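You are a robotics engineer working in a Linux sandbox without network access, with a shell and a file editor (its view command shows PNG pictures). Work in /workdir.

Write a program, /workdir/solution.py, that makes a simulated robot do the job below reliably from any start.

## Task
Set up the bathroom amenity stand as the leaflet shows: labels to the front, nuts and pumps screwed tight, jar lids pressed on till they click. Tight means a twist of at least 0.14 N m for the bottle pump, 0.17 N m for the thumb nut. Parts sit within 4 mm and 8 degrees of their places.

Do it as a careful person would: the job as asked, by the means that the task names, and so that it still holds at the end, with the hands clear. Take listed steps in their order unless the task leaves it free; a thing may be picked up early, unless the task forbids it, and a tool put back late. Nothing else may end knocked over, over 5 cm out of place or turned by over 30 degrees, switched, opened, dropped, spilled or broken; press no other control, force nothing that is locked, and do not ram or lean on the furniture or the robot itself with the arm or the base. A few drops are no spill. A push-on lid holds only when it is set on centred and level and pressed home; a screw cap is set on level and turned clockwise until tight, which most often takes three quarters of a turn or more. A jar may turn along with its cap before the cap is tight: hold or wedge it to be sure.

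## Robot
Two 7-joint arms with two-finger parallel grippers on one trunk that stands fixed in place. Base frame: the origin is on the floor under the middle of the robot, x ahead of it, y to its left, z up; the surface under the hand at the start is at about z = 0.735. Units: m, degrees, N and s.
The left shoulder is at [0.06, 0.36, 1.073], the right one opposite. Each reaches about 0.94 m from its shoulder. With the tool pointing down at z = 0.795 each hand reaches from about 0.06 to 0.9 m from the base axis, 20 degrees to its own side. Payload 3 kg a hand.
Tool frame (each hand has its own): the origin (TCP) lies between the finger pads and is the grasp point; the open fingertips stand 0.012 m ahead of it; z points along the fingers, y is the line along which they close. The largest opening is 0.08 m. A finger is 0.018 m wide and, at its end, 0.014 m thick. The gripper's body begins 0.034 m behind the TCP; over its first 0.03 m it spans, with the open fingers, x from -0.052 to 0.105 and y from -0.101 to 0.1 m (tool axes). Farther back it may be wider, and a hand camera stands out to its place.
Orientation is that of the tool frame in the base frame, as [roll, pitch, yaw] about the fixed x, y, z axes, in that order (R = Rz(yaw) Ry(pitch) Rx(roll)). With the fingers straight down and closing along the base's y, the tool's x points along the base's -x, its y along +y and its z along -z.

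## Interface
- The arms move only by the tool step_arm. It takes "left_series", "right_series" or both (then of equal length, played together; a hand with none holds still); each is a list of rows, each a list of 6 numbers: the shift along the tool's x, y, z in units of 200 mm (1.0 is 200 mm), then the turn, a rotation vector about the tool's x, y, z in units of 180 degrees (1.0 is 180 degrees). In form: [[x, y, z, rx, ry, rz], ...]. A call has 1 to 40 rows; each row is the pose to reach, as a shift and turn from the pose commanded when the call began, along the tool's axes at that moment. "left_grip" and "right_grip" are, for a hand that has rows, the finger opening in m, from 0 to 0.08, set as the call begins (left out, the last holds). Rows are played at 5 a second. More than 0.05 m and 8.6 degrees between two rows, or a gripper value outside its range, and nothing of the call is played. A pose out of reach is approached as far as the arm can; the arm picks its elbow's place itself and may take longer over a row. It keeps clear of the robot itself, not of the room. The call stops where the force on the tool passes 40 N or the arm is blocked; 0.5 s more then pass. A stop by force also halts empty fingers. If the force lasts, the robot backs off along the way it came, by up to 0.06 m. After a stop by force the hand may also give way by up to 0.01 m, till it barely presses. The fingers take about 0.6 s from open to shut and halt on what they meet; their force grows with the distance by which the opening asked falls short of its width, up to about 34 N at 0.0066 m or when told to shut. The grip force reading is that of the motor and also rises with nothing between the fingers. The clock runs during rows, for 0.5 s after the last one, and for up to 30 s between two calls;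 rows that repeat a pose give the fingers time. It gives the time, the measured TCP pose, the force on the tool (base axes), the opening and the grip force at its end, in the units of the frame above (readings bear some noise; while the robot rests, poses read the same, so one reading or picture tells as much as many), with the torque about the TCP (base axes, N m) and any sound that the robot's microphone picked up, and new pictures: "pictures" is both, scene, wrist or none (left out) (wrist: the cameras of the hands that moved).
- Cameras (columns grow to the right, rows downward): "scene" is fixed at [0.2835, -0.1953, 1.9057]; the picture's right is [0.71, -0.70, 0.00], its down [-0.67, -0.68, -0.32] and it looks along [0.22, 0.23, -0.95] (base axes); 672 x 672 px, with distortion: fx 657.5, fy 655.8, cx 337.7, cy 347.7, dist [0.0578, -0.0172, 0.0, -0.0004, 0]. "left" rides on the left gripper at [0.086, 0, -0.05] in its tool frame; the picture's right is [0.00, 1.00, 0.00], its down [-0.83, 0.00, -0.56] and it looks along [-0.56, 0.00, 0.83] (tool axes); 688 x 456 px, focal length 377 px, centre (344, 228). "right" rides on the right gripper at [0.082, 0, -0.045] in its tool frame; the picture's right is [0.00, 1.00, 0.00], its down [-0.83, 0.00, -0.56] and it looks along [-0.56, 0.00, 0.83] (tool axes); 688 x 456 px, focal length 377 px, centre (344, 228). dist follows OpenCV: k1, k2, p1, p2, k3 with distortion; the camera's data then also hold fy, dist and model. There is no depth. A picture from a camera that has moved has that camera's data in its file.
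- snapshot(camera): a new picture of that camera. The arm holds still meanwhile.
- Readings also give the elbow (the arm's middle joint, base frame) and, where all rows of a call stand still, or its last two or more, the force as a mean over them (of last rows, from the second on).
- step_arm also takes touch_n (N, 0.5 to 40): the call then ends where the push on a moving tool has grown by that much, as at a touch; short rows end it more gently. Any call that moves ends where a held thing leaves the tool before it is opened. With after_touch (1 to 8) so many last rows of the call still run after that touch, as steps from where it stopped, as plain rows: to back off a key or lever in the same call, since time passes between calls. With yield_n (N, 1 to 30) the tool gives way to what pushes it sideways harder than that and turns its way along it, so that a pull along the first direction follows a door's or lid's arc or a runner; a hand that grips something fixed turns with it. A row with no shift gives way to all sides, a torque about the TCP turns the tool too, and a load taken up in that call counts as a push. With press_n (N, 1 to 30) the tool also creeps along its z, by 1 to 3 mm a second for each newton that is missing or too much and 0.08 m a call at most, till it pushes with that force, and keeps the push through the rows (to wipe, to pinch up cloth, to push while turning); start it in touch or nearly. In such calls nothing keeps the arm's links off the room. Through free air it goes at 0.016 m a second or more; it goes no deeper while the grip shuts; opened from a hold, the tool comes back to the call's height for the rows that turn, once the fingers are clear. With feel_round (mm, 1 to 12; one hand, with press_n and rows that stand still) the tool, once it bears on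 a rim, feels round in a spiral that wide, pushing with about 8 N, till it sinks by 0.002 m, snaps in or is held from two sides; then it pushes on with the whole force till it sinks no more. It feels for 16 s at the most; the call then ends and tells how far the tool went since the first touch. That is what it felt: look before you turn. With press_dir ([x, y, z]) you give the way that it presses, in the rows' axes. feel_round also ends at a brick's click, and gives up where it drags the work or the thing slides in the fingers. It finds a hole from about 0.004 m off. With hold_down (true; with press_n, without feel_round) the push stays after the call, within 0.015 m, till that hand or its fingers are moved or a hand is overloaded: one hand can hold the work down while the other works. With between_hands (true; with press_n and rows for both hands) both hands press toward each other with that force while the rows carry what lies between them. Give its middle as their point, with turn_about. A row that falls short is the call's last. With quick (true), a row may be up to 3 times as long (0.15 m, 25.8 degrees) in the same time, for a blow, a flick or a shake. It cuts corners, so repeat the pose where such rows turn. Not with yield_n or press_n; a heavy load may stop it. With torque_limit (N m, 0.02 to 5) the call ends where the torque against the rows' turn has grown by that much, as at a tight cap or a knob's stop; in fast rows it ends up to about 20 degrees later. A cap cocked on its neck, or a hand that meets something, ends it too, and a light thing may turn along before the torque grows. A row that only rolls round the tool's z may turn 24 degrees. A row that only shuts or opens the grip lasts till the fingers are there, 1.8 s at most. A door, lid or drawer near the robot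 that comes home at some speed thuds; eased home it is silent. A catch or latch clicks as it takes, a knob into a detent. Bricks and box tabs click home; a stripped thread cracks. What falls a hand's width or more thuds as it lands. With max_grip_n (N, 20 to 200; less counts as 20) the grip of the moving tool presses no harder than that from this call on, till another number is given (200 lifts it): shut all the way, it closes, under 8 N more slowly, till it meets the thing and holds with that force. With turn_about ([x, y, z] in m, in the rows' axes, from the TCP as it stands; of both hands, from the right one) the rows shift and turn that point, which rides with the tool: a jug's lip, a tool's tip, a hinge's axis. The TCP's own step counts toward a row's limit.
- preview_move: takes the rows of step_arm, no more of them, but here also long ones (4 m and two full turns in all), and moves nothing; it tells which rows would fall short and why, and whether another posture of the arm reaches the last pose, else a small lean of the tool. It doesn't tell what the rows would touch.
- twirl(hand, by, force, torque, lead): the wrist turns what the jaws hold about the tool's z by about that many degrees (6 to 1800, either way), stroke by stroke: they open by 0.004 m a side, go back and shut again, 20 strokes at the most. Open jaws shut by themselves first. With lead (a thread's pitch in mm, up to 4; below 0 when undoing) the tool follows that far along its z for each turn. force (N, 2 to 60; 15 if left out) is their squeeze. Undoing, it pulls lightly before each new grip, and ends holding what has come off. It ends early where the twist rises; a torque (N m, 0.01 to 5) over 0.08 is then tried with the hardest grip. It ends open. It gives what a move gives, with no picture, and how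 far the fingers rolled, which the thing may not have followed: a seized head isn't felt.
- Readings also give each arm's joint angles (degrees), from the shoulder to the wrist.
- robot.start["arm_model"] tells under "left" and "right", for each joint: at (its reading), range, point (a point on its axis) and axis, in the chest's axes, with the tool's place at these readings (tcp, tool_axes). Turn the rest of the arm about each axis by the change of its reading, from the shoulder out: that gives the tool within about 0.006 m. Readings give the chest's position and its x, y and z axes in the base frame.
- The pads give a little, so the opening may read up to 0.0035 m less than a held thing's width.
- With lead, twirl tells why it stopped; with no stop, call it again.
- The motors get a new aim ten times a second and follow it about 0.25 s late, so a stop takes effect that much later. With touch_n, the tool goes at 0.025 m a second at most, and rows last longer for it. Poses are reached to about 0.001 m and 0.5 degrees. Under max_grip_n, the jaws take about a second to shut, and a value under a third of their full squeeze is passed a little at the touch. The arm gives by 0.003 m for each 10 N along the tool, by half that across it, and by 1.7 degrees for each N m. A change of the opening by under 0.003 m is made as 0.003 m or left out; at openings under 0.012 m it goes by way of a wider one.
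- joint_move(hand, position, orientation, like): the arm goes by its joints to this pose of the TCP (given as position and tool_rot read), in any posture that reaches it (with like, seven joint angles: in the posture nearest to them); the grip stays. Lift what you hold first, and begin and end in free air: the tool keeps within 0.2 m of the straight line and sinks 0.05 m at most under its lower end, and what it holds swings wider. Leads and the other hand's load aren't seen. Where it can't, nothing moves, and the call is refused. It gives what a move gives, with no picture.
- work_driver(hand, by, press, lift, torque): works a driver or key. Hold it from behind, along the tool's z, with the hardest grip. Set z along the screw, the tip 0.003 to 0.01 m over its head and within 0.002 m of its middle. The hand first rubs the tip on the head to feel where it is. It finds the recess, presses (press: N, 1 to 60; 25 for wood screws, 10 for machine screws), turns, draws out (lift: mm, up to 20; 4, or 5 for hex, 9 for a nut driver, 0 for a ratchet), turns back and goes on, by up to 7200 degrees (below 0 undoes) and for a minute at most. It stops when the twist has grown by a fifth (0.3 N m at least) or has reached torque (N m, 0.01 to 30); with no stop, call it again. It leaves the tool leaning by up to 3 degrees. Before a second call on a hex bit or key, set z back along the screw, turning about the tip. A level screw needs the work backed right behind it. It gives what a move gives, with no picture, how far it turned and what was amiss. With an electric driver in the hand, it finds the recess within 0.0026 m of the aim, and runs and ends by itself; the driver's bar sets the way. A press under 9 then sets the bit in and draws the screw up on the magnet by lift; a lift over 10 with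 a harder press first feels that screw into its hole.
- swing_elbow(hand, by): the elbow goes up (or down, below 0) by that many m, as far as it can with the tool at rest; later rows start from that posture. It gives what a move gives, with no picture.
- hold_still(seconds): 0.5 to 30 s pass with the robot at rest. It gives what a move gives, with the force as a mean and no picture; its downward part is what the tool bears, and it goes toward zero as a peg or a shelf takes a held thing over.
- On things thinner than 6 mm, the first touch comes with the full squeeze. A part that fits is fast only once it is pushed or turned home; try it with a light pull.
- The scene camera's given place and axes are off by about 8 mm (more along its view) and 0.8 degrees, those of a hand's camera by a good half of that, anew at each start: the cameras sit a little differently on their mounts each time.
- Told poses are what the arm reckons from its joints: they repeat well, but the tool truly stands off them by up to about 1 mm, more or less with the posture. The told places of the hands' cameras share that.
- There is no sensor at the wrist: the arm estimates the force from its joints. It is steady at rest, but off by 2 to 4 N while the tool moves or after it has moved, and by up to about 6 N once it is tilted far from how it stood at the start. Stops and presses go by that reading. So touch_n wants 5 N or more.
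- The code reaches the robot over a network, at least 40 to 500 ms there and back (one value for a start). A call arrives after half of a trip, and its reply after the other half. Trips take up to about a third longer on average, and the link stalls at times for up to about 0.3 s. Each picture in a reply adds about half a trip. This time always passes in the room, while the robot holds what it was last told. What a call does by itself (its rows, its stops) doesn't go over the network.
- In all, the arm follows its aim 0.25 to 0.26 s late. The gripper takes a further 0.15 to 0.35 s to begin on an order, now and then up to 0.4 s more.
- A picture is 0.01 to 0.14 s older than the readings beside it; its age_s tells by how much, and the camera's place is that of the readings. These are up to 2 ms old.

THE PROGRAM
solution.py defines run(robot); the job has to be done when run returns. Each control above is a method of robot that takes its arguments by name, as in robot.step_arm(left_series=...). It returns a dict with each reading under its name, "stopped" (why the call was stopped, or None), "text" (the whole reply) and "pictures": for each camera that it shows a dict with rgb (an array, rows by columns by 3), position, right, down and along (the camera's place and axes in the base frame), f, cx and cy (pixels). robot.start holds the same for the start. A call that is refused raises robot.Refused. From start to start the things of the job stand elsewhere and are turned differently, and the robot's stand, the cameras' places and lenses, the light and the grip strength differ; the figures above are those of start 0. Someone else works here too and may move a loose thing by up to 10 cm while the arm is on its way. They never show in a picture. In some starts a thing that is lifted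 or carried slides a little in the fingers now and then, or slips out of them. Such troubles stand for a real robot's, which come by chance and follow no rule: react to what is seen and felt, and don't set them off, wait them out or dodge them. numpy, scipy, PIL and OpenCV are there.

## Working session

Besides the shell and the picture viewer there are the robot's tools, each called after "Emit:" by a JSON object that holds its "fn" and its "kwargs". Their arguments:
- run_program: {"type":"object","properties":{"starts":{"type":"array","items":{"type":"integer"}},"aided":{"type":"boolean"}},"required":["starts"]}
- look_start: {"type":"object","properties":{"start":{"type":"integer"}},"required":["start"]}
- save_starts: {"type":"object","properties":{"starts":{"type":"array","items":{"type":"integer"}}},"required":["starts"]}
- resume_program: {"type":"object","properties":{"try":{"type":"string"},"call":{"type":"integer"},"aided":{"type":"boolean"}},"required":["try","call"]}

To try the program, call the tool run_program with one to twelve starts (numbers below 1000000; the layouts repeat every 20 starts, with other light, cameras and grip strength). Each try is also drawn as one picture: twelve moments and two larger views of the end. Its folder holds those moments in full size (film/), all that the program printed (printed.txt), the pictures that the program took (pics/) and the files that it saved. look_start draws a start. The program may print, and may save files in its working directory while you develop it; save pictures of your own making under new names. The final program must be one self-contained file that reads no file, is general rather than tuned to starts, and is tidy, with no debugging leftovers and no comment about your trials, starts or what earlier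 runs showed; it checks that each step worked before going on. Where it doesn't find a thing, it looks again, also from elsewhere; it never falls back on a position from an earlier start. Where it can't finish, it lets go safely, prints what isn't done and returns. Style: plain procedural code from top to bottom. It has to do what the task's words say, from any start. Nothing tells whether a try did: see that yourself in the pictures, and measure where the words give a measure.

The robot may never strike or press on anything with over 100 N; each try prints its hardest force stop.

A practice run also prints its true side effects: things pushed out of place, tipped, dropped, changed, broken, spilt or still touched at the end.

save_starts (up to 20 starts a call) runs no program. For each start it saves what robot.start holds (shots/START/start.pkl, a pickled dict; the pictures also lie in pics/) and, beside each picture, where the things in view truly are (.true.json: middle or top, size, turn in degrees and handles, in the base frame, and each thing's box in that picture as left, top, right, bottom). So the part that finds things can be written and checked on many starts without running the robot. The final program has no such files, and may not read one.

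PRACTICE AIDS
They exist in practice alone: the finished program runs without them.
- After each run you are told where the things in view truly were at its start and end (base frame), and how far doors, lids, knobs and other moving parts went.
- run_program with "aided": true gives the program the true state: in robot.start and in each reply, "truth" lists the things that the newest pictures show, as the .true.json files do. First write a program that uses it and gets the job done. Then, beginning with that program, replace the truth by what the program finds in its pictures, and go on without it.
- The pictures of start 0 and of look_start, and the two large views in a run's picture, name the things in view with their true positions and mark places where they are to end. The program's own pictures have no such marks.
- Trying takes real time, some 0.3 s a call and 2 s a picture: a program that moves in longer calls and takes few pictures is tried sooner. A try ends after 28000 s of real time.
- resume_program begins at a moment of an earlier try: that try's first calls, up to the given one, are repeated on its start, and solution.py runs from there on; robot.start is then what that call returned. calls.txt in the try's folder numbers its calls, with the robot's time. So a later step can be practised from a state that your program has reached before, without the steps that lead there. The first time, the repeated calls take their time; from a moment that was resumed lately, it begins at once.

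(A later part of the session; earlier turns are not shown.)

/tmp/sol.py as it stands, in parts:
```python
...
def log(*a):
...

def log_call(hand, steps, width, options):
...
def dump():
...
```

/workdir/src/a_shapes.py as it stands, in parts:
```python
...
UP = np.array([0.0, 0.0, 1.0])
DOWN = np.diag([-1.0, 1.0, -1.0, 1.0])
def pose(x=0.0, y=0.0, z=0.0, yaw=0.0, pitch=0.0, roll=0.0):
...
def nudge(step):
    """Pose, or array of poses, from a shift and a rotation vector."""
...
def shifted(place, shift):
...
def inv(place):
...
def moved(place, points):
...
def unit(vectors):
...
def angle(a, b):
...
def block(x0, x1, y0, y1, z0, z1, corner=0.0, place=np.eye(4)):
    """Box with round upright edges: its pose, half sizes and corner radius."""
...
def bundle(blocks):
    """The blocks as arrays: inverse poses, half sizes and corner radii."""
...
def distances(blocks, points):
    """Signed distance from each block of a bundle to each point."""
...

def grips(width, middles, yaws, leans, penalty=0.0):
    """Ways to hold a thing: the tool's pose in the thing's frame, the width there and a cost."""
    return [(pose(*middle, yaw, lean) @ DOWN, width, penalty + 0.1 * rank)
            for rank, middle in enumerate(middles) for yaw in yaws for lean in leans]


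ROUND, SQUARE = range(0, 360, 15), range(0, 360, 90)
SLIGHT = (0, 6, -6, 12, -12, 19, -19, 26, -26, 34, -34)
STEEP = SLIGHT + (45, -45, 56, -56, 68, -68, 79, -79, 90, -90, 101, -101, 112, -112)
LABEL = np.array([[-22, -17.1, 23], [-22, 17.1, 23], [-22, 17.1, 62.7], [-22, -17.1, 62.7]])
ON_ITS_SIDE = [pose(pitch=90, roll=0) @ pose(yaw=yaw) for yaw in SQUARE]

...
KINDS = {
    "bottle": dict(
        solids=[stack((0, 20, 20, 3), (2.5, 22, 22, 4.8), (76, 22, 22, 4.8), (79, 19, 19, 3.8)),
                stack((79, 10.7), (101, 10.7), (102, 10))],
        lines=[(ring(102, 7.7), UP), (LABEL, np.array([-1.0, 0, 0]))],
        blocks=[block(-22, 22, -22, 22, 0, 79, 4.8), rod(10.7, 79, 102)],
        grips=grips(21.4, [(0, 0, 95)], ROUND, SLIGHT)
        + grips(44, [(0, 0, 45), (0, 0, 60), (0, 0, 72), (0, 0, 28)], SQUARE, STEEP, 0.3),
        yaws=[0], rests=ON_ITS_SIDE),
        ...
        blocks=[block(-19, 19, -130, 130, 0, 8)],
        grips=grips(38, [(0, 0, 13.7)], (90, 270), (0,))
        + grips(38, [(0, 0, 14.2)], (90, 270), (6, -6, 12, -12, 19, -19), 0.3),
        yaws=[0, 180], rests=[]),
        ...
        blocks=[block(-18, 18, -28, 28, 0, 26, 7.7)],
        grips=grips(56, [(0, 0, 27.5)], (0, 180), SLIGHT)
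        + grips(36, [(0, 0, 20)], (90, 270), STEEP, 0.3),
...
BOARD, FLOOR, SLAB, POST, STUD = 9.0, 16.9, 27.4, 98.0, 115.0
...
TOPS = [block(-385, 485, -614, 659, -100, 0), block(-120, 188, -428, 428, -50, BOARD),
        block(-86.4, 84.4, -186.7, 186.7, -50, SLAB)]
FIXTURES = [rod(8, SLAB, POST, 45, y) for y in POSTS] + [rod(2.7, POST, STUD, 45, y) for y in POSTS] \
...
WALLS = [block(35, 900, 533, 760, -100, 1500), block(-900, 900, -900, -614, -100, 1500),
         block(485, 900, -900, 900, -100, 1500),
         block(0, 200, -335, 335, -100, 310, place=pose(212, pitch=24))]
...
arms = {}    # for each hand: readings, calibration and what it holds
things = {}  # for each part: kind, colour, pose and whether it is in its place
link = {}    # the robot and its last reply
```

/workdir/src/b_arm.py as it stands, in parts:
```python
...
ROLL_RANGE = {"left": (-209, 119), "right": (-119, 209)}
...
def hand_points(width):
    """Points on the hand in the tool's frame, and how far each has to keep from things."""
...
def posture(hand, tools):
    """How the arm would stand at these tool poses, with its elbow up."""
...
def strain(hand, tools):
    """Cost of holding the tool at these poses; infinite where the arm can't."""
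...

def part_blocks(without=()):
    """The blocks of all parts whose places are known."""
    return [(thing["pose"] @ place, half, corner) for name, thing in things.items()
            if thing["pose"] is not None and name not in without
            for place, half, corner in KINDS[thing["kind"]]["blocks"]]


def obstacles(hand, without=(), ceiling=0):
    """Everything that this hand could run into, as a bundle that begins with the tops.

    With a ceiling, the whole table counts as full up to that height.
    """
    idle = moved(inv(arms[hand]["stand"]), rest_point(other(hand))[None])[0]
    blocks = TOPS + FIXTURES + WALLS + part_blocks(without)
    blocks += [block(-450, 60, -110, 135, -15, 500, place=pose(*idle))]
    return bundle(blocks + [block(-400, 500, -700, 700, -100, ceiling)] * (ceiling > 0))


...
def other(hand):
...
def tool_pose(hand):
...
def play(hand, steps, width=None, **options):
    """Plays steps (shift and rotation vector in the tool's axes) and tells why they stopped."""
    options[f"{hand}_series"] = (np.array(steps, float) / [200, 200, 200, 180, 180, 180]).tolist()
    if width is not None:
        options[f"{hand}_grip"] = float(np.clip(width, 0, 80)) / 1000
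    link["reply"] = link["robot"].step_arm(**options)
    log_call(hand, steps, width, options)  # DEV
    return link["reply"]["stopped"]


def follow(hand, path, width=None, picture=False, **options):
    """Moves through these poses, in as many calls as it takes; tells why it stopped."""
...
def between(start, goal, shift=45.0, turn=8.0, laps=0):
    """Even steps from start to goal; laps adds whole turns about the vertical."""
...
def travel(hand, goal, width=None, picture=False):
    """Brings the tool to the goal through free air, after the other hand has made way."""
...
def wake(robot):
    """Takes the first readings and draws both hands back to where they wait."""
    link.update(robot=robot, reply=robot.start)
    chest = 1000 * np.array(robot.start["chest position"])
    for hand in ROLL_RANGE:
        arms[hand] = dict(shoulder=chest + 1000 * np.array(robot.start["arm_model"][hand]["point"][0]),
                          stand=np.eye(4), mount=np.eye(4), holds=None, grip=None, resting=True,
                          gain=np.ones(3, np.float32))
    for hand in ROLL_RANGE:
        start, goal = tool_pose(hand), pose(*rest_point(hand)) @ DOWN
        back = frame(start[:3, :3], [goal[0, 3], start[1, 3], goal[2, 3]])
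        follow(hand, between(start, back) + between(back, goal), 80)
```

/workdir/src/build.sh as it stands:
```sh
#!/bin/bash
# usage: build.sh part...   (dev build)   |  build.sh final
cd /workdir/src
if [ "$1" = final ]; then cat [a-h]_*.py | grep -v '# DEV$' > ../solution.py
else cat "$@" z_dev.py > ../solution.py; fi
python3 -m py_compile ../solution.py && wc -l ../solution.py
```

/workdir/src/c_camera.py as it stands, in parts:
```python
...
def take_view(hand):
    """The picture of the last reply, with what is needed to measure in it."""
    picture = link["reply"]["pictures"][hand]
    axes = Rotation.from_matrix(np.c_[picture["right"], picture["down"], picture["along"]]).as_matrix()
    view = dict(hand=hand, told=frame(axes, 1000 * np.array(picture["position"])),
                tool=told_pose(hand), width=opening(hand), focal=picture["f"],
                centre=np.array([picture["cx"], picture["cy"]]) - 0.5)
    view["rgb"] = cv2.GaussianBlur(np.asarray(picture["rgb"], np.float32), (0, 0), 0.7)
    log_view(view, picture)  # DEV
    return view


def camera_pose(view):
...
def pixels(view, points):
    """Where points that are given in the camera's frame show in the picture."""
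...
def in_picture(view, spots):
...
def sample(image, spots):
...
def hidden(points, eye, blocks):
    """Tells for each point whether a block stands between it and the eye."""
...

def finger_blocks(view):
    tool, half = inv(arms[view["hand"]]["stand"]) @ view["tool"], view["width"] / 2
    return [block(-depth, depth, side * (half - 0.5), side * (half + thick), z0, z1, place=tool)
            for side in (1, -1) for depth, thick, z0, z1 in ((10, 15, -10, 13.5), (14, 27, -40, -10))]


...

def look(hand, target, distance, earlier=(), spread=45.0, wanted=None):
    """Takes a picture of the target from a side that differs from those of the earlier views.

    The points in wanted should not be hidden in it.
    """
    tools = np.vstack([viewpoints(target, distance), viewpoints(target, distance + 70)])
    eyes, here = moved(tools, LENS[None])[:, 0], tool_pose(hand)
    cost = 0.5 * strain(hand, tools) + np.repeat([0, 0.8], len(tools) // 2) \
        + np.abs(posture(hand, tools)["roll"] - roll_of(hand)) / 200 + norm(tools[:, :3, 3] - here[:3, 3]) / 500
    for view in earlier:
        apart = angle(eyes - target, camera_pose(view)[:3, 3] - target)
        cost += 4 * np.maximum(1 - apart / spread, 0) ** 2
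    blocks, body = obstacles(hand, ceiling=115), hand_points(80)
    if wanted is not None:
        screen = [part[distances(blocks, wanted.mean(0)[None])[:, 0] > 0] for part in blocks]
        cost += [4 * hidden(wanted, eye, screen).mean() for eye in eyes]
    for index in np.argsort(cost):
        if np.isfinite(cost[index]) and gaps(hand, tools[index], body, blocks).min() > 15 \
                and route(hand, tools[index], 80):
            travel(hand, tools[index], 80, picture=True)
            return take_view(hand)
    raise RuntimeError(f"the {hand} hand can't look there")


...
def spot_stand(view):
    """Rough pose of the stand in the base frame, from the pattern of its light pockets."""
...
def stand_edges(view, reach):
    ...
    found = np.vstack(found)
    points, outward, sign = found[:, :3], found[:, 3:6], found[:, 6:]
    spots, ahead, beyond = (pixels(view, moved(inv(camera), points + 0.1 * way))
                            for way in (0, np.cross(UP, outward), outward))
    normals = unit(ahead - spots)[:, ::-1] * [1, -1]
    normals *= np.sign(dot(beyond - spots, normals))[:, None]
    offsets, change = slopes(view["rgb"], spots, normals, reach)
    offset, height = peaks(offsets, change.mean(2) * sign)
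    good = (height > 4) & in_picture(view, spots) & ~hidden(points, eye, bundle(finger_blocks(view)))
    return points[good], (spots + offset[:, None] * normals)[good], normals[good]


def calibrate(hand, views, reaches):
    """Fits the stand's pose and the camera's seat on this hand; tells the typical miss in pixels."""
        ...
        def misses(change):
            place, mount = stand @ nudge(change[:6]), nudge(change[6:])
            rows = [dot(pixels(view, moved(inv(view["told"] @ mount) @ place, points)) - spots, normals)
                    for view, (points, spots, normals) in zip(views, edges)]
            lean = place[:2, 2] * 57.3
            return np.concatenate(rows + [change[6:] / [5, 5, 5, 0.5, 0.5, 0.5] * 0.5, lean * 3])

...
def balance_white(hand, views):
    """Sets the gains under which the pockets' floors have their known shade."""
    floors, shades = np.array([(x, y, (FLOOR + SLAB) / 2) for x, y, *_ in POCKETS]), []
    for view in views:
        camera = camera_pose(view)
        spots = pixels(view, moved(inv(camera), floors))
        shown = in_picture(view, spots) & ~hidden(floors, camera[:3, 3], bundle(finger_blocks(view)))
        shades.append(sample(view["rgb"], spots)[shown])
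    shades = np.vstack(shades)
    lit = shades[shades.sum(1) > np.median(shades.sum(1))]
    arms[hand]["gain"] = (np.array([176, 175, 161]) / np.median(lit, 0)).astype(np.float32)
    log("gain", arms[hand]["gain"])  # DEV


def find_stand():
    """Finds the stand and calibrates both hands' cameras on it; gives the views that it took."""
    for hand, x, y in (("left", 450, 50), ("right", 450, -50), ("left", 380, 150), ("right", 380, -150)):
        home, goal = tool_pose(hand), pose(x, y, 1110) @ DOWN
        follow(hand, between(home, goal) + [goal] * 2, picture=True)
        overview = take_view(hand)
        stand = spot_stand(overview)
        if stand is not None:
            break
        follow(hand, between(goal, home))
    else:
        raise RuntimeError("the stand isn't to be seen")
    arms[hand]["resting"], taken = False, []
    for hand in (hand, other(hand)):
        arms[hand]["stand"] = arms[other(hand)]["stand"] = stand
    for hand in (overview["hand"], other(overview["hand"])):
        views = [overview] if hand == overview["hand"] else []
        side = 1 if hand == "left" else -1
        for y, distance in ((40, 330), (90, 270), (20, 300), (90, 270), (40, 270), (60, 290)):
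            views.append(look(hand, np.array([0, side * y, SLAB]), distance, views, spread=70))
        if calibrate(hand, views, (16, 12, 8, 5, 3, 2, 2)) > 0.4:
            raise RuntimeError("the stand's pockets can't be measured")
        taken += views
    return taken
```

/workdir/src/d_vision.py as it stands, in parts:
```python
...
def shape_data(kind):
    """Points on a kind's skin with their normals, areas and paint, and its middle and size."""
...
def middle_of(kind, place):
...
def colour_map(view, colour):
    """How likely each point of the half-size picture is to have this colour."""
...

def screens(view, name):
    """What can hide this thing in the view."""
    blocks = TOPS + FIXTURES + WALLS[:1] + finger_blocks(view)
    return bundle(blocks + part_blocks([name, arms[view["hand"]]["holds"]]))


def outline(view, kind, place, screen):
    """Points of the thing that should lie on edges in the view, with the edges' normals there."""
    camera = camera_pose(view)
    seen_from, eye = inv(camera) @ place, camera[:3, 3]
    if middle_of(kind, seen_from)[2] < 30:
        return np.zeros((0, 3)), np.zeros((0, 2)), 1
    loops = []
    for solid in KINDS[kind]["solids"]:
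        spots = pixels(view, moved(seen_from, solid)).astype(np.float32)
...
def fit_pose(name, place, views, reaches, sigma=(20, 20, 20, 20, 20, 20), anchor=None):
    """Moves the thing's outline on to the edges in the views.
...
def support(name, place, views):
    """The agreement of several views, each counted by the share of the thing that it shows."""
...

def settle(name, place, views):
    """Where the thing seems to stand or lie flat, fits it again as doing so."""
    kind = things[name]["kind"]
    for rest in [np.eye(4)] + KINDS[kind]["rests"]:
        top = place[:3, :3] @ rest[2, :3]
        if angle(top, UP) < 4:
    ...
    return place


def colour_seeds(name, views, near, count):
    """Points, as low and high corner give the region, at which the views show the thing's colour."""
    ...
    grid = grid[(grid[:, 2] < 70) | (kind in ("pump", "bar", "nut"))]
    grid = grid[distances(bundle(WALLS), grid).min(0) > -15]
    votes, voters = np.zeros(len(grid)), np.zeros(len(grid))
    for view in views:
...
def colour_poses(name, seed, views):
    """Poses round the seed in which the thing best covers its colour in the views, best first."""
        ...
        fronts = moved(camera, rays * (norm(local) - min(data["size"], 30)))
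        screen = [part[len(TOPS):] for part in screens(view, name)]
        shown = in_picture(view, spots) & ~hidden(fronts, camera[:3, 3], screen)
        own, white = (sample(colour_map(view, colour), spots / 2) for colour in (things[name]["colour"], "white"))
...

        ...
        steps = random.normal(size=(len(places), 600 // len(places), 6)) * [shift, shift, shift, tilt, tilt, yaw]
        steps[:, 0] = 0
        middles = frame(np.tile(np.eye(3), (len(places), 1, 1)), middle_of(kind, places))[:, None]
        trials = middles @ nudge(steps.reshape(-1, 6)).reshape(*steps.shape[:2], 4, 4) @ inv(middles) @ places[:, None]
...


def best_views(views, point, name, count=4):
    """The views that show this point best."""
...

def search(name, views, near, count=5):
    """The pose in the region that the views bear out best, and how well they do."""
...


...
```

View /tmp/a.png

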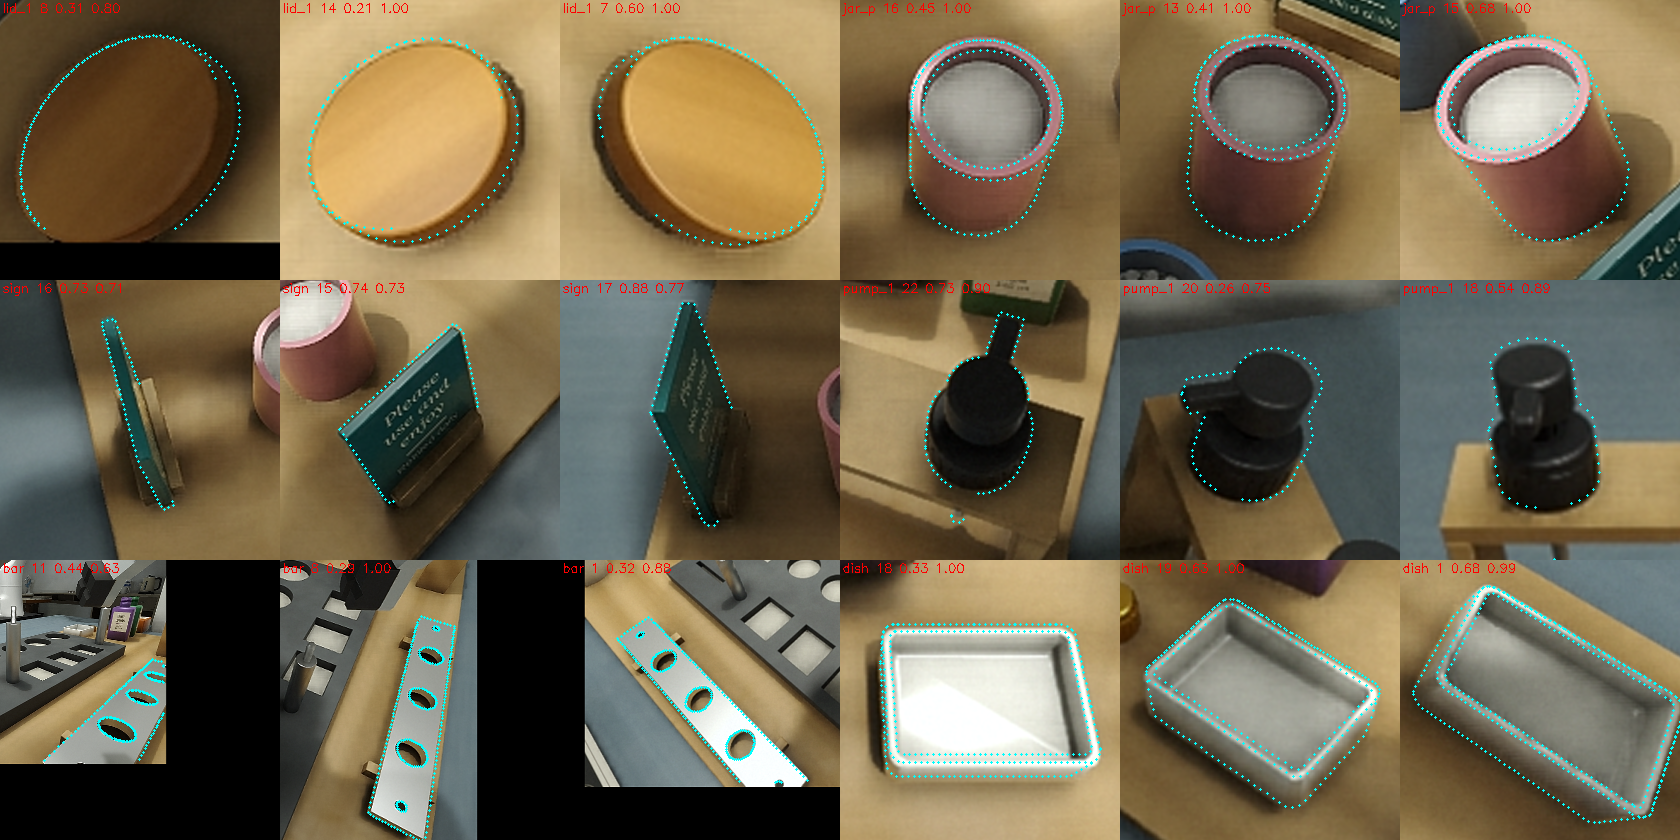

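```bash
cd /workdir && sed -n '/^def run/,$p' runs/007_start14/solution.py | head -48; grep '^ #' runs/007_start14/log.txt | grep -v "turn -270" | sed -n '7,60p' | cut -c1-330
```

```text
def run(robot):
    import os
    S['robot']=robot; S['r']=robot.start; s=int(os.getcwd().split('start')[-1])
    L=np.array([0.5854,-0.0702,0]); Rr=np.array([0.5858,-0.0691,0])
    try:
      if s==14:
        R=Rz(90)@DOWN
        go('left',[0.45,0.4,1.05],DOWN)
        pick('right',[0.7403,-0.0691,0.7695],R,0.055,'bar',up=.9)
        put('right',[0.40,-0.1,0.7485],R,'barpark',w=0.055,up=.9)
        go('right',[0.42,-0.5,1.05],DOWN)
        for (x,y,yaw,o),py in (((0.6319,0.1719,0,0),-.023),):
            pick('left',[x,y,0.7445+0.072],Rz(yaw+o)@DOWN,0.06,'bottle')
            put('left',L+[0.045,py,0.7525+0.072],Rz(o)@DOWN,'bottle',w=0.05)
        go('left',[0.45,0.4,1.05],DOWN)
        pick('right',[0.40,-0.1,0.7485],R,0.055,'bar',up=.9)
        put('right',Rr+[0.045,0.042,0.833+0.0135],R,'bar',pre=0.024,w=0.055,up=.9)
        go('right',[0.42,-0.5,1.05],DOWN)
        R=Rz(70)@DOWN
        pick('left',[0.5412,0.3218,0.7445+0.0145],DOWN,0.04,'nut')
        put('left',L+[0.045,.157,0.841+0.0145],R,'nut',pre=0.013,tol=0.009)
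        screw('left',0.001,0.032,10,70)
        for tq in (0.3,0.6,1.5):
            call('left','twirl','twirl',tq,hand='left',by=120,force=15,torque=tq,lead=1.0); go('left',*pose('left'),pictures='wrist',tag='nut_tq')
        rel('left',0.04)
        go('left',[*pose('left')[0][:2],0.97],Rz(-70)@DOWN)
        pick('left',[0.73,0.1908,0.8385],DOWN,0.045,'pump')
        R=Rz(50)@DOWN
        go('left',[*(L[:2]+[0.045,-.023]),0.97],R); mv('left',L+[0.045,-.023,0.95],R)
        go('left',L+[0.045,-.023,0.875],R,step=0.005,touch_n=6)
        put('left',L+[0.045,-.023,0.842+0.0135],R,'pump',pre=0.017,up=0.875,tol=0.0115)
        screw('left',0.003,0.04,6,70)
        for tq in (0.3,0.6,1.5):
            call('left','twirl','twirl',tq,hand='left',by=120,force=15,torque=tq,lead=3.0); go('left',*pose('left'),pictures='wrist',tag='pump_tq')
        rel('left',0.04)
      if s==34:
        go('left',[0.45,0.4,1.05],DOWN)
        pick('right',[0.6203,-0.4743,0.7445+0.068],DOWN,0.025,'sign')
        put('right',Rr+[0.0454,-0.1382,0.7525+0.068],Rz(90)@DOWN,'sign',w=0.02)
        for (x,y),py,o in (((0.6222,-0.3243),.012,0),((0.6222,-0.4023),-.050,25)):
            pick('right',[x,y,0.7445+0.048],Rz(o)@DOWN,0.056,'jar')
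            put('right',Rr+[-0.045,py,0.7525+0.048],Rz(o)@DOWN,'jar',w=0.048)
        for (x,y),py,o in (((0.5172,-0.2993),.012,25),((0.525,-0.3893),-.050,25)):
            R=Rz(o)@DOWN
            pick('right',[x,y,0.7445+0.018],R,0.058,'lid')
            p=Rr+[-0.045,py,0.7525+0.052-0.0065+0.018]
            put('right',p,R,'lid',tol=0.0055,pre=0.012)
            if py>0:
 # nut grip 0.022 22.1 [ 0.0004 -0.0001  0.0004] [] mz 0.01 f [-1.0, 0.8, 0.0] [0.5416, 0.3217, 0.7594] 179.6 t 95.6 real 84
 # nut seat [ 0.0003 -0.0001  0.0064] ["stopped in row 7 (left hand): the force on the tool changed by as much as was asked; the commanded pose now lies on the row's line, as far along as th"] mz -0.06 f [-0.3, 0.7, 1.3] [0.6307, 0.0867, 0.8619] -110.0 t 105.1 real 97
 # turn 270 [] mz -0.01 f [-1.1, 2.5, 1.0] [0.6304, 0.0865, 0.8614] -19.8 t 108.3 real 104
 # turn 270 [] mz -0.06 f [-1.7, -0.6, -0.2] [0.6305, 0.0866, 0.8604] -20.0 t 117.6 real 118
 # turn 270 [] mz -0.07 f [-1.1, 0.7, 1.2] [0.6305, 0.0867, 0.8599] -20.4 t 126.7 real 131
 # turn 270 [] mz -0.14 f [-0.4, 0.0, 0.7] [0.6305, 0.0864, 0.8586] -20.1 t 136.2 real 148
 # turn 270 [] mz -0.22 f [-0.9, -0.6, 0.4] [0.6301, 0.0865, 0.8581] -20.3 t 146.2 real 160
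 # turn 270 [] mz -0.19 f [-0.7, -0.7, 1.1] [0.6306, 0.0864, 0.8571] -19.9 t 155.5 real 173
 # turn 270 [] mz -0.14 f [-0.5, 0.7, 0.2] [0.6301, 0.0866, 0.8566] -20.0 t 165.2 real 188
 # turn 270 [] mz 0.05 f [0.0, -1.4, 0.2] [0.6302, 0.0865, 0.8562] -20.2 t 174.4 real 204
 # turn 270 [] mz 0.0 f [2.1, 0.2, 0.4] [0.6305, 0.0868, 0.8551] -19.9 t 185.3 real 220
 # turn 270 ['stopped in row 4 (left hand): the torque grew by the amount asked; the commanded pose is now the measured one'] mz 0.06 f [-0.2, 1.5, 1.5] [0.6304, 0.0868, 0.8548] 176.1 t 193.3 real 229
 # twirl 0.3 ['fingers rolled: 120.0', 'strokes: 3'] mz -0.11 f [-0.3, 0.5, -0.3] [0.6306, 0.0872, 0.855] 96.5 t 210.8 real 255
 # twirl 0.6 ['fingers rolled: 120.0', 'strokes: 2'] mz -0.14 f [0.5, 0.0, 0.0] [0.6306, 0.0873, 0.8554] -23.6 t 220.3 real 271
 # twirl 1.5 ['fingers rolled: 120.0', 'strokes: 2'] mz -0.05 f [-0.8, 0.8, 0.4] [0.6304, 0.0871, 0.8559] -23.5 t 236.1 real 294
 # pump grip 0.0295 22.3 [-0.0004 -0.0002  0.0002] [] mz -0.03 f [0.6, -1.0, 0.6] [0.7296, 0.1906, 0.8387] 180.0 t 253.1 real 308
 # pump seat [-0.0001  0.      0.0095] ["stopped in row 9 (left hand): the force on the tool changed by as much as was asked; the commanded pose now lies on the row's line, as far along as th"] mz 0.08 f [0.3, -1.0, 0.3] [0.6303, -0.0932, 0.865] -130.2 t 269.1 real 328
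 # turn 270 [] mz -0.15 f [0.6, 0.6, 1.3] [0.6305, -0.0927, 0.863] -39.4 t 272.2 real 336
 # turn 270 [] mz -0.02 f [-1.1, 0.0, 2.4] [0.6301, -0.0932, 0.8603] -40.2 t 281.3 real 352
 # turn 270 [] mz 0.03 f [-1.1, 0.5, 4.9] [0.6298, -0.093, 0.8586] -40.3 t 290.7 real 368
 # turn 270 [] mz 0.09 f [-0.9, -0.6, 1.1] [0.6299, -0.0931, 0.8554] -39.8 t 300.1 real 381
 # turn 270 ['stopped in row 3 (left hand): the torque grew by the amount asked; the commanded pose is now the measured one'] mz -0.05 f [-1.0, 0.4, -0.4] [0.6301, -0.093, 0.8559] -165.4 t 307.7 real 388
 # twirl 0.3 ['fingers rolled: 12.0', 'strokes: 2', 'stopped: the twist at the wrist rose to the torque asked for'] mz -0.03 f [-1.2, -0.7, 0.7] [0.6305, -0.0926, 0.856] 174.9 t 319.9 real 405
 # twirl 0.6 ['fingers rolled: 120.0', 'strokes: 2'] mz -0.09 f [-1.2, -1.0, 0.4] [0.63, -0.0936, 0.8561] 55.1 t 330.6 real 425
 # twirl 1.5 ['fingers rolled: 120.0', 'strokes: 2'] mz -0.05 f [-0.9, -1.0, 0.9] [0.6281, -0.0906, 0.8563] -64.9 t 339.8 real 439
```

```bash
cd /workdir/src && python3 - <<'E'
p='a_shapes.py'; s=open(p).read()
old=s[s.index('def grips('):s.index('ROUND, SQUARE')]
new='''def grips(width, middles, yaws, leans, cost=0.0, backs=(0,)):
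    """Ways to hold a thing: the tool's pose in the thing's frame, the width there and a cost."""
    return [(pose(*middle, yaw, lean) @ DOWN @ pose(z=-back), width, cost + 0.15 * rank + back / 20)
            for rank, middle in enumerate(middles) for yaw in yaws for lean in leans for back in backs]


'''
s=s.replace(old,new)
s=s.replace("grips(44, [(0, 0, 45), (0, 0, 60), (0, 0, 72), (0, 0, 28)], SQUARE, STEEP, 0.3)","grips(44, [(0, 0, 48), (0, 0, 60), (0, 0, 35), (0, 0, 72), (0, 0, 22)], SQUARE, STEEP, 0.3, (0, 10, 18))")
s=s.replace("ON_ITS_SIDE = [pose(pitch=90, roll=0) @","ON_ITS_SIDE = [pose(pitch=90) @")
s=s.replace('''grips=grips(38, [(0, 0, 13.7)], (90, 270), (0,))
        + grips(38, [(0, 0, 14.2)], (90, 270), (6, -6, 12, -12, 19, -19), 0.3),''','''grips=grips(38, [(0, 0, 13.7), (0, 0, 9)], (90, 270), (0,))
        + grips(38, [(0, y, z) for y in (0, 20, -20) for z in (14.7, 9)], (90, 270), SLIGHT[1:], 0.3),''')
s=s.replace('''grips=grips(56, [(0, 0, 27.5)], (0, 180), SLIGHT)''','''grips=grips(56, [(0, 0, 27.5)], (0, 180), SLIGHT[:5])''')
open(p,'w').write(s)

p='c_camera.py'; s=open(p).read()
old=s[s.index('def find_stand():'):]
new='''def find_stand():
    """Finds the stand from above."""
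    for hand, x, y in (("left", 450, 50), ("right", 450, -50), ("left", 380, 150), ("right", 380, -150)):
        home, goal = tool_pose(hand), pose(x, y, 1110) @ DOWN
        follow(hand, between(home, goal) + [goal] * 2, picture=True)
        stand = spot_stand(take_view(hand))
        if stand is not None:
            arms[hand].update(stand=stand, resting=False)
            arms[other(hand)]["stand"] = stand
            return hand
        follow(hand, between(goal, home))
    raise RuntimeError("the stand isn't to be seen")


def roll(hand, degrees, sink=0.0, width=None, rate=23.5, hold=0, **options):
    """Turns the tool about its own axis, clockwise as seen from behind, while it goes ahead by sink."""
    count = max(1, int(np.ceil(abs(degrees) / rate)))
    steps = [[0, 0, sink * k / count, 0, 0, degrees * k / count] for k in range(1, count + 1)]
    return play(hand, steps + steps[-1:] * hold, width, **options)


def measure_stand(hand):
    """Calibrates this hand's camera by rolling it round over the stand; gives the views."""
    tools = np.array([pose(-25, 60 if hand == "left" else -20, 205, yaw) @ DOWN for yaw in range(0, 360, 5)])
    first = np.abs(posture(hand, tools)["roll"] - (ROLL_RANGE[hand][1] - 25)).argmin()
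    travel(hand, tools[first], 80, picture=True)
    views = [take_view(hand)]
    for _ in range(4):
        roll(hand, 69, hold=2, pictures="wrist")
        views.append(take_view(hand))
    if calibrate(hand, views, (20, 16, 12, 8, 5, 3, 2, 2)) > 0.4:
        raise RuntimeError("the stand's pockets can't be measured")
    balance_white(hand, views)
    arms[other(hand)]["stand"] = arms[other(hand)]["stand" if "lens" in arms[other(hand)] else "stand"]
    return views


'''
new=new.replace('''    arms[other(hand)]["stand"] = arms[other(hand)]["stand" if "lens" in arms[other(hand)] else "stand"]\n''','')
s=s.replace(old,new)
s=s.replace('''            lean = place[:2, 2] * 57.3
            return np.concatenate(rows + [change[6:] / [5, 5, 5, 0.5, 0.5, 0.5] * 0.5, lean * 3])''','''            return np.concatenate(rows + [change[6:] / [20, 20, 30, 2, 2, 2], 170 * place[:2, 2], 20 * change[2:3]])''')
s=s.replace('''    view["rgb"] = cv2.GaussianBlur''','''    view["load"] = (arms[hand]["holds"], arms[hand]["grip"])
    view["rgb"] = cv2.GaussianBlur''')
s=s.replace('''def finger_blocks(view):
    tool, half = inv(arms[view["hand"]]["stand"]) @ view["tool"], view["width"] / 2
    return [block(-depth, depth, side * (half - 0.5), side * (half + thick), z0, z1, place=tool)
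            for side in (1, -1) for depth, thick, z0, z1 in ((10, 15, -10, 13.5), (14, 27, -40, -10))]
''','''def screens(view, name=None):
    """What can hide the named thing in the view, as a bundle that begins with the tops."""
    tool, half = inv(arms[view["hand"]]["stand"]) @ view["tool"], view["width"] / 2
    blocks = [block(-depth, depth, side * (half - 0.5), side * (half + thick), z0, z1, place=tool)
              for side in (1, -1) for depth, thick, z0, z1 in ((10, 15, -10, 13.5), (14, 27, -40, -10))]
    held, grip = view["load"]
    if held not in (None, name):
        blocks += blocks_of(held, tool @ inv(grip))
    return bundle(TOPS + FIXTURES + WALLS[:1] + blocks + part_blocks([name, held]))


def above_tops(blocks):
    return [part[len(TOPS):] for part in blocks]
''')
s=s.replace('~hidden(points, eye, bundle(finger_blocks(view)))','~hidden(points, eye, above_tops(screens(view)))')
s=s.replace('~hidden(floors, camera[:3, 3], bundle(finger_blocks(view)))','~hidden(floors, camera[:3, 3], above_tops(screens(view)))')
open(p,'w').write(s)

p='b_arm.py'; s=open(p).read()
old=s[s.index('def part_blocks('):s.index('def obstacles(')]
new='''def blocks_of(name, place):
    return [(place @ own, half, corner) for own, half, corner in KINDS[things[name]["kind"]]["blocks"]]


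def part_blocks(without=()):
    """The blocks of all parts whose places are known."""
    return [piece for name, thing in things.items() if thing["pose"] is not None and name not in without
            for piece in blocks_of(name, thing["pose"])]


'''
s=s.replace(old,new)
s=s.replace('''def obstacles(hand, without=(), ceiling=0):
    """Everything that this hand could run into, as a bundle that begins with the tops.

    With a ceiling, the whole table counts as full up to that height.
    """''','''def obstacles(hand, without=(), more=()):
    """Everything that this hand could run into, as a bundle that begins with the tops."""''')
s=s.replace('''    blocks = TOPS + FIXTURES + WALLS + part_blocks(without)
    blocks += [block(-450, 60, -110, 135, -15, 500, place=pose(*idle))]
    return bundle(blocks + [block(-400, 500, -700, 700, -100, ceiling)] * (ceiling > 0))
''','''    idle_arm = block(-450, 60, -110, 135, -15, 500, place=pose(*idle))
    return bundle(TOPS + FIXTURES + WALLS + part_blocks(without) + [idle_arm] + list(more))
''')
s=s.replace('''    log_call(hand, steps, width, options)  # DEV
''','''    link["heard"] += link["reply"]["text"].partition("heard:")[2].partition("\\n")[0]
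    log_call(hand, steps, width, options)  # DEV
''').replace('link.update(robot=robot, reply=robot.start)','link.update(robot=robot, reply=robot.start, heard="")')
open(p,'w').write(s)
p='c_camera.py'; s=open(p).read()
s=s.replace('blocks, body = obstacles(hand, ceiling=115), hand_points(80)','blocks, body = obstacles(hand, more=[block(-400, 500, -700, 700, -100, 115)]), hand_points(80)')
s=s.replace('''        screen = [part[distances(blocks, wanted.mean(0)[None])[:, 0] > 0] for part in blocks]''','''        screen = [part[distances(blocks, wanted.mean(0)[None])[:, 0] > 0] for part in obstacles(hand)]''')
s=s.replace('''def look(hand, target, distance, earlier=(), spread=45.0, wanted=None):
    """Takes a picture of the target from a side that differs from those of the earlier views.

    The points in wanted should not be hidden in it.
    """''','''def look(hand, target, distance, earlier=(), name=None):
    """Takes a picture of the target, or the named thing there, from another side than before."""''')
s=s.replace('cost += 4 * np.maximum(1 - apart / spread, 0) ** 2','cost += 4 * np.maximum(1 - apart / 55, 0) ** 2')
s=s.replace('''    if wanted is not None:
        screen = [part[distances(blocks, wanted.mean(0)[None])[:, 0] > 0] for part in obstacles(hand)]
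        cost += [4 * hidden(wanted, eye, screen).mean() for eye in eyes]
''','''    if name:
        screen = bundle(FIXTURES + WALLS[:1] + part_blocks([name]))
        around = target + np.mgrid[-1:2, -1:2, 0:2].reshape(3, -1).T * [15, 15, 10]
        cost += [4 * hidden(around, eye, screen).mean() for eye in eyes]
''')
open(p,'w').write(s)

p='d_vision.py'; s=open(p).read()
s=s.replace(s[s.index('def screens('):s.index('def outline(')],'')
s=s.replace('bundle(finger_blocks(view)))','above_tops(screens(view, name)))')
s=s.replace('''        screen = [part[len(TOPS):] for part in screens(view, name)]
        shown = in_picture(view, spots) & ~hidden(fronts, camera[:3, 3], screen)''','''        shown = in_picture(view, spots) & ~hidden(fronts, camera[:3, 3], above_tops(screens(view, name)))''')
old=s[s.index('def settle('):s.index('def colour_seeds(')]
new='''def levelled(kind, place, limit):
    """The pose tipped to the nearest way in which the thing rests, if that is within the limit."""
    for rest in [np.eye(4)] + KINDS[kind]["rests"]:
        top = place[:3, :3] @ rest[2, :3]
        if len(KINDS[kind]["yaws"]) > 2 and abs(rest[2, 2]) < 0.5:
            top = unit(UP - place[:3, 2] * (place[2, 2] - rest[2, 2]))
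        if angle(top, UP) < limit:
            middle = pose(*middle_of(kind, place))
            tip = angle(top, UP) * unit(np.cross(top, UP))
            return middle @ nudge(np.r_[0, 0, 0, tip]) @ inv(middle) @ place
    return None


def lowest(kind, place):
    return moved(place, np.vstack(KINDS[kind]["solids"]))[:, 2].min()


def refine(name, place, views, reaches=(8, 6, 4, 3, 2)):
    """Fits the pose both freely and as resting flat; gives the better mark and its pose."""
    kind = things[name]["kind"]
    free = fit_pose(name, place, views, reaches)
    choices = [(0.0, free)]
    for start, again in ((place, reaches), (free, (4, 3, 2))):
        flat = levelled(kind, start, 14)
        if flat is not None:
            spot = middle_of(kind, flat)
            ground = BOARD if distances(bundle(TOPS[1:2]), spot[None] * [1, 1, 0])[0, 0] < 0 else 0
            drop = lowest(kind, flat) - ground
            grounded = drop < 7
            flat = fit_pose(name, shifted(flat, -UP * drop * grounded), views, again,
                            (20, 20, 0.2 if grounded else 3, 0.05, 0.05, 20))
            choices.append((0.06 if grounded else 0.03, flat))
    marks = [support(name, choice, views) + bonus + 0.06 * (choice[2, 2] > 0.9) - misfit(name, choice)
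             for bonus, choice in choices]
    return max(marks), choices[np.argmax(marks)][1]


'''
s=s.replace(old,new)
old=s[s.index('def search('):]
new='''def search(name, views, near, hints=()):
    """The pose that the views bear out best, among the hints and in the region, and its mark."""
    best = (0.0, None)
    for hint in hints:
        chosen = best_views(views, middle_of(things[name]["kind"], hint), name)
        if chosen:
            best = max(best, refine(name, hint, chosen), key=lambda found: found[0])
    for seed in colour_seeds(name, views, near, 5) if best[0] < 0.6 else []:
        chosen = best_views(views, seed, name)
        for place in colour_poses(name, seed, chosen) if chosen else []:
            best = max(best, refine(name, place, chosen), key=lambda found: found[0])
        if best[0] > 0.75:
            break
    return best


def misfit(name, place):
    """A deduction for a pose in which the thing floats or sits inside something else."""
    data, others = shape_data(things[name]["kind"]), part_blocks([name, things[name]["base"]])
    skin = moved(place, data["points"])
    core = moved(place, (data["points"] + data["middle"]) / 2)
    sunk = -distances(bundle(TOPS[:2] + WALLS[:3]), skin).min()
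    shared = (distances(bundle(others), core).min(0) < 0).mean() if others else 0
    afloat = distances(bundle(TOPS + FIXTURES + part_blocks([name])), skin).min()
    return np.clip((sunk - 4) / 30, 0, 0.5) + np.clip((afloat - 5) / 30, 0, 0.5) + shared


def face_label(name, place, views):
    """Turns a bottle's pose so that its label is where the views have it; tells if they leave no doubt."""
    grid = np.mgrid[-22:-21, -14:15:7, 27:60:8].reshape(3, -1).T.astype(float)
    odds = np.zeros(4)
    for view in views:
        camera, screen = camera_pose(view), screens(view, name)
        for side in range(4):
            turned = place @ pose(yaw=90 * side)
            points = moved(turned, grid)
            spots = pixels(view, moved(inv(camera), points))
            shown = in_picture(view, spots) & ~hidden(points, camera[:3, 3], screen)
            facing = -turned[:3, 0] @ unit(camera[:3, 3] - points.mean(0))
            if facing > 0.15 and shown.sum() > 5:
                own, white = (np.mean(sample(colour_map(view, colour), spots[shown] / 2))
                              for colour in (things[name]["colour"], "white"))
                odds[side] += min(1, 3 * facing) * np.sqrt(shown.mean()) * (0.2 + white - 1.5 * own)
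    first, second = np.argsort(-odds)[:2]
    log("label", name, odds)  # DEV
    return place @ pose(yaw=90 * first), odds[first] - odds[second] > 0.35


'''
s=s.replace(old,new)
s=s.replace('''    grid = grid[distances(bundle(WALLS), grid).min(0) > -15]
''','''    grid = grid[(distances(bundle(WALLS), grid).min(0) > -15) & (grid[:, 0] > -375)]
''')
s=s.replace('''        steps[:, 0] = 0
        middles''','''        steps[..., :2] *= max(1, data["size"] / 45)
        steps[:, 0] = 0
        middles''')
open(p,'w').write(s)
E
cat > y_survey_test.py <<'E'
def run(robot):
    wake(robot)
    first = find_stand()
    for hand in (first, other(first)):
        measure_stand(hand)
        spots = {"right": [(110, -330), (-60, -400), (150, -420), (40, -380)], "left": [(60, 330), (-90, 260), (90, 440), (60, 400)]}[hand]
        seen = []
        for x, y in spots:
            seen.append(look(hand, np.array([x, y, 30.0]), 300, seen))
        for tg in {"right": [(-60, -280, 20), (37, -290, 40)], "left": [(-55, 370, 15), (145, 320, 100)]}[hand]:
            seen = []
            for k in range(3):
                seen.append(look(hand, np.array(tg, float), 220, seen))
        s = 1 if hand == "left" else -1
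        for x, y, z, yaw, lean in ((-45, s * 130, 170, 0, 0), (0, -s * 60, 170, -s * 50, -24), (30, s * 100, 180, s * 90, 0), (-45, s * 100, 170, -s * 90, 20), (-120, 0, 150, 0, 0)):
            g = pose(x, y, z, yaw, lean) @ DOWN
            if np.isfinite(strain(hand, g)):
                travel(hand, g, 80, picture=True); take_view(hand)["tag"] = 1
        g = pose(0, 90 if hand == "left" else -10, 140) @ DOWN
        travel(hand, g, 0); g = shifted(g, -UP * 92)
        follow(hand, between(tool_pose(hand), g, 25) + [g] * 2)
        for k in range(3):
            follow(hand, between(tool_pose(hand), shifted(g, -UP * 14), 1.0 + 0.5 * k), touch_n=6)
            log("touch", tool_pose(hand)[2, 3] - 12.5 - SLAB)
            follow(hand, [g] * 3)
    dump()
E
./build.sh a_shapes.py b_arm.py c_camera.py d_vision.py y_survey_test.py
```

```text
1127 ../solution.py
```

Emit:
{"fn": "run_program", "kwargs": {"starts": [101,103,108,116]}}

```text
start 101: the program ran to its end; ended at 200 s after 62 calls; force stops 0; side effects: none; picture: runs/009_start101/film.png
truly, at the start (base frame, m): tooth mug middle [0.804, -0.436, 0.783], turned -109.0 degrees; tooth mug middle [0.847, -0.526, 0.783], turned 139.0 degrees; cotton bud jar middle [0.722, -0.425, 0.77], turned -90.0 degrees; cotton pad jar middle [0.722, -0.503, 0.77], turned -90.0 degrees; soap dish middle [0.577, 0.09, 0.756], turned -106.0 degrees; small sign middle [0.72, -0.575, 0.781], turned 0.0 degrees; shampoo bottle middle [0.733, 0.25, 0.795], turned 140.0 degrees; shower gel bottle middle [0.732, 0.146, 0.795], turned -90.0 degrees; body lotion bottle middle [0.732, 0.072, 0.795], turned -90.0 degrees; locking bar middle [0.84, -0.17, 0.76], turned -90.0 degrees; soap bar middle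 [0.605, -0.569, 0.757], turned -12.0 degrees; bottle pump middle [0.825, 0.215, 0.807], turned -90.0 degrees; bottle pump middle [0.825, 0.153, 0.807], turned -90.0 degrees; bottle pump middle [0.825, 0.091, 0.807], turned -90.0 degrees; thumb nut middle [0.637, 0.248, 0.752], turned 50.0 degrees; thumb nut middle [0.63, 0.175, 0.752], turned -90.0 degrees
truly, at the end (base frame, m): tooth mug middle [0.804, -0.436, 0.783], turned -109.0 degrees; tooth mug middle [0.847, -0.526, 0.783], turned 139.0 degrees; cotton bud jar middle [0.722, -0.425, 0.77], turned -90.0 degrees; cotton pad jar middle [0.722, -0.503, 0.77], turned -90.0 degrees; soap dish middle [0.577, 0.09, 0.756], turned -106.0 degrees; small sign middle [0.72, -0.575, 0.781], turned 0.0 degrees; shampoo bottle middle [0.733, 0.25, 0.795], turned 139.0 degrees; shower gel bottle middle [0.732, 0.146, 0.795], turned -90.0 degrees; body lotion bottle middle [0.732, 0.072, 0.795], turned -90.0 degrees; locking bar middle [0.84, -0.17, 0.76], turned -90.0 degrees; soap bar middle [0.605, -0.569, 0.757], turned -12.0 degrees; bottle pump middle [0.825, 0.091, 0.807], turned -90.0 degrees; thumb nut middle [0.637, 0.248, 0.752], turned 50.0 degrees; thumb nut middle [0.63, 0.175, 0.752], turned -90.0 degrees; jar lid middle [0.625, -0.415, 0.753], turned -90.0 degrees; jar lid middle [0.625, -0.49, 0.753], turned -90.0 degrees

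start 103: the program ran to its end; ended at 169 s after 59 calls; force stops 0; side effects: none; picture: runs/009_start103/film.png
truly, at the start (base frame, m): tooth mug middle [0.855, -0.337, 0.783], turned 160.0 degrees; tooth mug middle [0.802, -0.441, 0.783], turned -128.0 degrees; cotton bud jar middle [0.722, -0.325, 0.77], turned -90.0 degrees; cotton pad jar middle [0.707, -0.417, 0.77], turned -118.0 degrees; soap dish middle [0.516, 0.149, 0.747], turned -114.0 degrees; small sign middle [0.72, -0.475, 0.781], turned 0.0 degrees; shampoo bottle middle [0.677, 0.315, 0.795], turned -87.0 degrees; shower gel bottle middle [0.747, 0.245, 0.795], turned 167.0 degrees; body lotion bottle middle [0.732, 0.172, 0.795], turned -90.0 degrees; locking bar middle [0.84, -0.07, 0.76], turned -90.0 degrees; soap bar middle [0.597, -0.506, 0.756], turned 83.0 degrees; bottle pump middle [0.825, 0.315, 0.807], turned -90.0 degrees; bottle pump middle [0.825, 0.253, 0.807], turned -90.0 degrees; bottle pump middle [0.825, 0.191, 0.807], turned -90.0 degrees; thumb nut middle [0.621, 0.319, 0.752], turned 115.0 degrees; thumb nut middle [0.63, 0.275, 0.752], turned -90.0 degrees
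truly, at the end (base frame, m): tooth mug middle [0.855, -0.337, 0.783], turned 160.0 degrees; tooth mug middle [0.802, -0.441, 0.783], turned -128.0 degrees; cotton bud jar middle [0.722, -0.325, 0.77], turned -90.0 degrees; cotton pad jar middle [0.707, -0.417, 0.77], turned -118.0 degrees; soap dish middle [0.516, 0.149, 0.747], turned -114.0 degrees; small sign middle [0.72, -0.475, 0.781], turned 0.0 degrees; shampoo bottle middle [0.677, 0.315, 0.795], turned -87.0 degrees; shower gel bottle middle [0.747, 0.245, 0.795], turned 167.0 degrees; body lotion bottle middle [0.732, 0.172, 0.795], turned -90.0 degrees; locking bar middle [0.84, -0.07, 0.76], turned -90.0 degrees; soap bar middle [0.597, -0.506, 0.756], turned 83.0 degrees; bottle pump middle [0.825, 0.315, 0.807], turned -90.0 degrees; bottle pump middle [0.825, 0.253, 0.807], turned -90.0 degrees; bottle pump middle [0.825, 0.191, 0.807], turned -90.0 degrees; thumb nut middle [0.621, 0.319, 0.752], turned 115.0 degrees; thumb nut middle [0.63, 0.275, 0.752], turned -90.0 degrees

start 108: the program ran to its end; ended at 163 s after 59 calls; force stops 0; side effects: none; picture: runs/009_start108/film.png
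truly, at the start (base frame, m): tooth mug middle [0.768, -0.382, 0.783], turned -90.0 degrees; tooth mug middle [0.761, -0.547, 0.783], turned 110.0 degrees; cotton bud jar middle [0.664, -0.368, 0.77], turned 106.0 degrees; cotton pad jar middle [0.68, -0.472, 0.77], turned 130.0 degrees; soap dish middle [0.48, 0.075, 0.752], turned -62.0 degrees; small sign middle [0.67, -0.525, 0.781], turned 0.0 degrees; shampoo bottle middle [0.651, 0.261, 0.795], turned -176.0 degrees; shower gel bottle middle [0.682, 0.196, 0.795], turned -90.0 degrees; body lotion bottle middle [0.768, 0.361, 0.757], turned -180.0 degrees; locking bar middle [0.79, -0.12, 0.76], turned -90.0 degrees; soap bar middle [0.496, -0.54, 0.754], turned -166.0 degrees; bottle pump middle [0.775, 0.265, 0.807], turned -90.0 degrees; bottle pump middle [0.775, 0.203, 0.807], turned -90.0 degrees; bottle pump middle [0.775, 0.141, 0.807], turned -90.0 degrees; thumb nut middle [0.58, 0.28, 0.752], turned -90.0 degrees; thumb nut middle [0.592, 0.211, 0.752], turned 59.0 degrees
truly, at the end (base frame, m): tooth mug middle [0.768, -0.382, 0.783], turned -90.0 degrees; tooth mug middle [0.761, -0.547, 0.783], turned 110.0 degrees; cotton bud jar middle [0.664, -0.368, 0.77], turned 106.0 degrees; cotton pad jar middle [0.68, -0.472, 0.77], turned 130.0 degrees; soap dish middle [0.48, 0.075, 0.752], turned -62.0 degrees; small sign middle [0.67, -0.525, 0.781], turned 0.0 degrees; shampoo bottle middle [0.651, 0.261, 0.795], turned -176.0 degrees; shower gel bottle middle [0.682, 0.196, 0.795], turned -90.0 degrees; body lotion bottle middle [0.768, 0.361, 0.757], turned -180.0 degrees; locking bar middle [0.79, -0.12, 0.76], turned -90.0 degrees; bottle pump middle [0.775, 0.265, 0.807], turned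 -90.0 degrees; bottle pump middle [0.775, 0.203, 0.807], turned -90.0 degrees; bottle pump middle [0.775, 0.141, 0.807], turned -90.0 degrees; thumb nut middle [0.58, 0.28, 0.752], turned -90.0 degrees; thumb nut middle [0.592, 0.211, 0.752], turned 59.0 degrees; amenity stand base middle [0.635, -0.12, 0.797], turned -90.0 degrees

start 116: the program ran to its end; ended at 176 s after 60 calls; force stops 1, the hardest at 40 N; side effects: none; picture: runs/009_start116/film.png
truly, at the start (base frame, m): tooth mug middle [0.87, -0.279, 0.783], turned 18.0 degrees; tooth mug middle [0.849, -0.368, 0.783], turned 45.0 degrees; cotton bud jar middle [0.71, -0.281, 0.77], turned 132.0 degrees; cotton pad jar middle [0.722, -0.353, 0.77], turned -90.0 degrees; soap dish middle [0.63, 0.245, 0.756], turned -90.0 degrees; small sign middle [0.72, -0.425, 0.781], turned 0.0 degrees; shampoo bottle middle [0.74, 0.464, 0.757], turned 150.0 degrees; shower gel bottle middle [0.732, 0.296, 0.795], turned -90.0 degrees; body lotion bottle middle [0.732, 0.222, 0.795], turned -90.0 degrees; locking bar middle [0.84, -0.02, 0.76], turned -90.0 degrees; soap bar middle [0.588, -0.469, 0.753], turned -7.0 degrees; bottle pump middle [0.825, 0.365, 0.807], turned -90.0 degrees; bottle pump middle [0.825, 0.303, 0.807], turned -90.0 degrees; bottle pump middle [0.825, 0.241, 0.807], turned -90.0 degrees; thumb nut middle [0.63, 0.38, 0.752], turned -90.0 degrees; thumb nut middle [0.63, 0.325, 0.752], turned -90.0 degrees
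truly, at the end (base frame, m): tooth mug middle [0.87, -0.279, 0.783], turned 18.0 degrees; tooth mug middle [0.849, -0.368, 0.783], turned 45.0 degrees; cotton bud jar middle [0.71, -0.281, 0.77], turned 132.0 degrees; cotton pad jar middle [0.722, -0.353, 0.77], turned -90.0 degrees; soap dish middle [0.63, 0.245, 0.756], turned -90.0 degrees; small sign middle [0.72, -0.425, 0.781], turned 0.0 degrees; shampoo bottle middle [0.74, 0.464, 0.757], turned 150.0 degrees; shower gel bottle middle [0.732, 0.296, 0.795], turned -90.0 degrees; body lotion bottle middle [0.732, 0.222, 0.795], turned -90.0 degrees; locking bar middle [0.84, -0.02, 0.76], turned -90.0 degrees; bottle pump middle [0.825, 0.365, 0.807], turned -90.0 degrees; bottle pump middle [0.825, 0.303, 0.807], turned -90.0 degrees; bottle pump middle [0.825, 0.241, 0.807], turned -90.0 degrees; thumb nut middle [0.63, 0.38, 0.752], turned -90.0 degrees; thumb nut middle [0.63, 0.325, 0.752], turned -90.0 degrees; jar lid middle [0.625, -0.265, 0.753], turned -90.0 degrees
```

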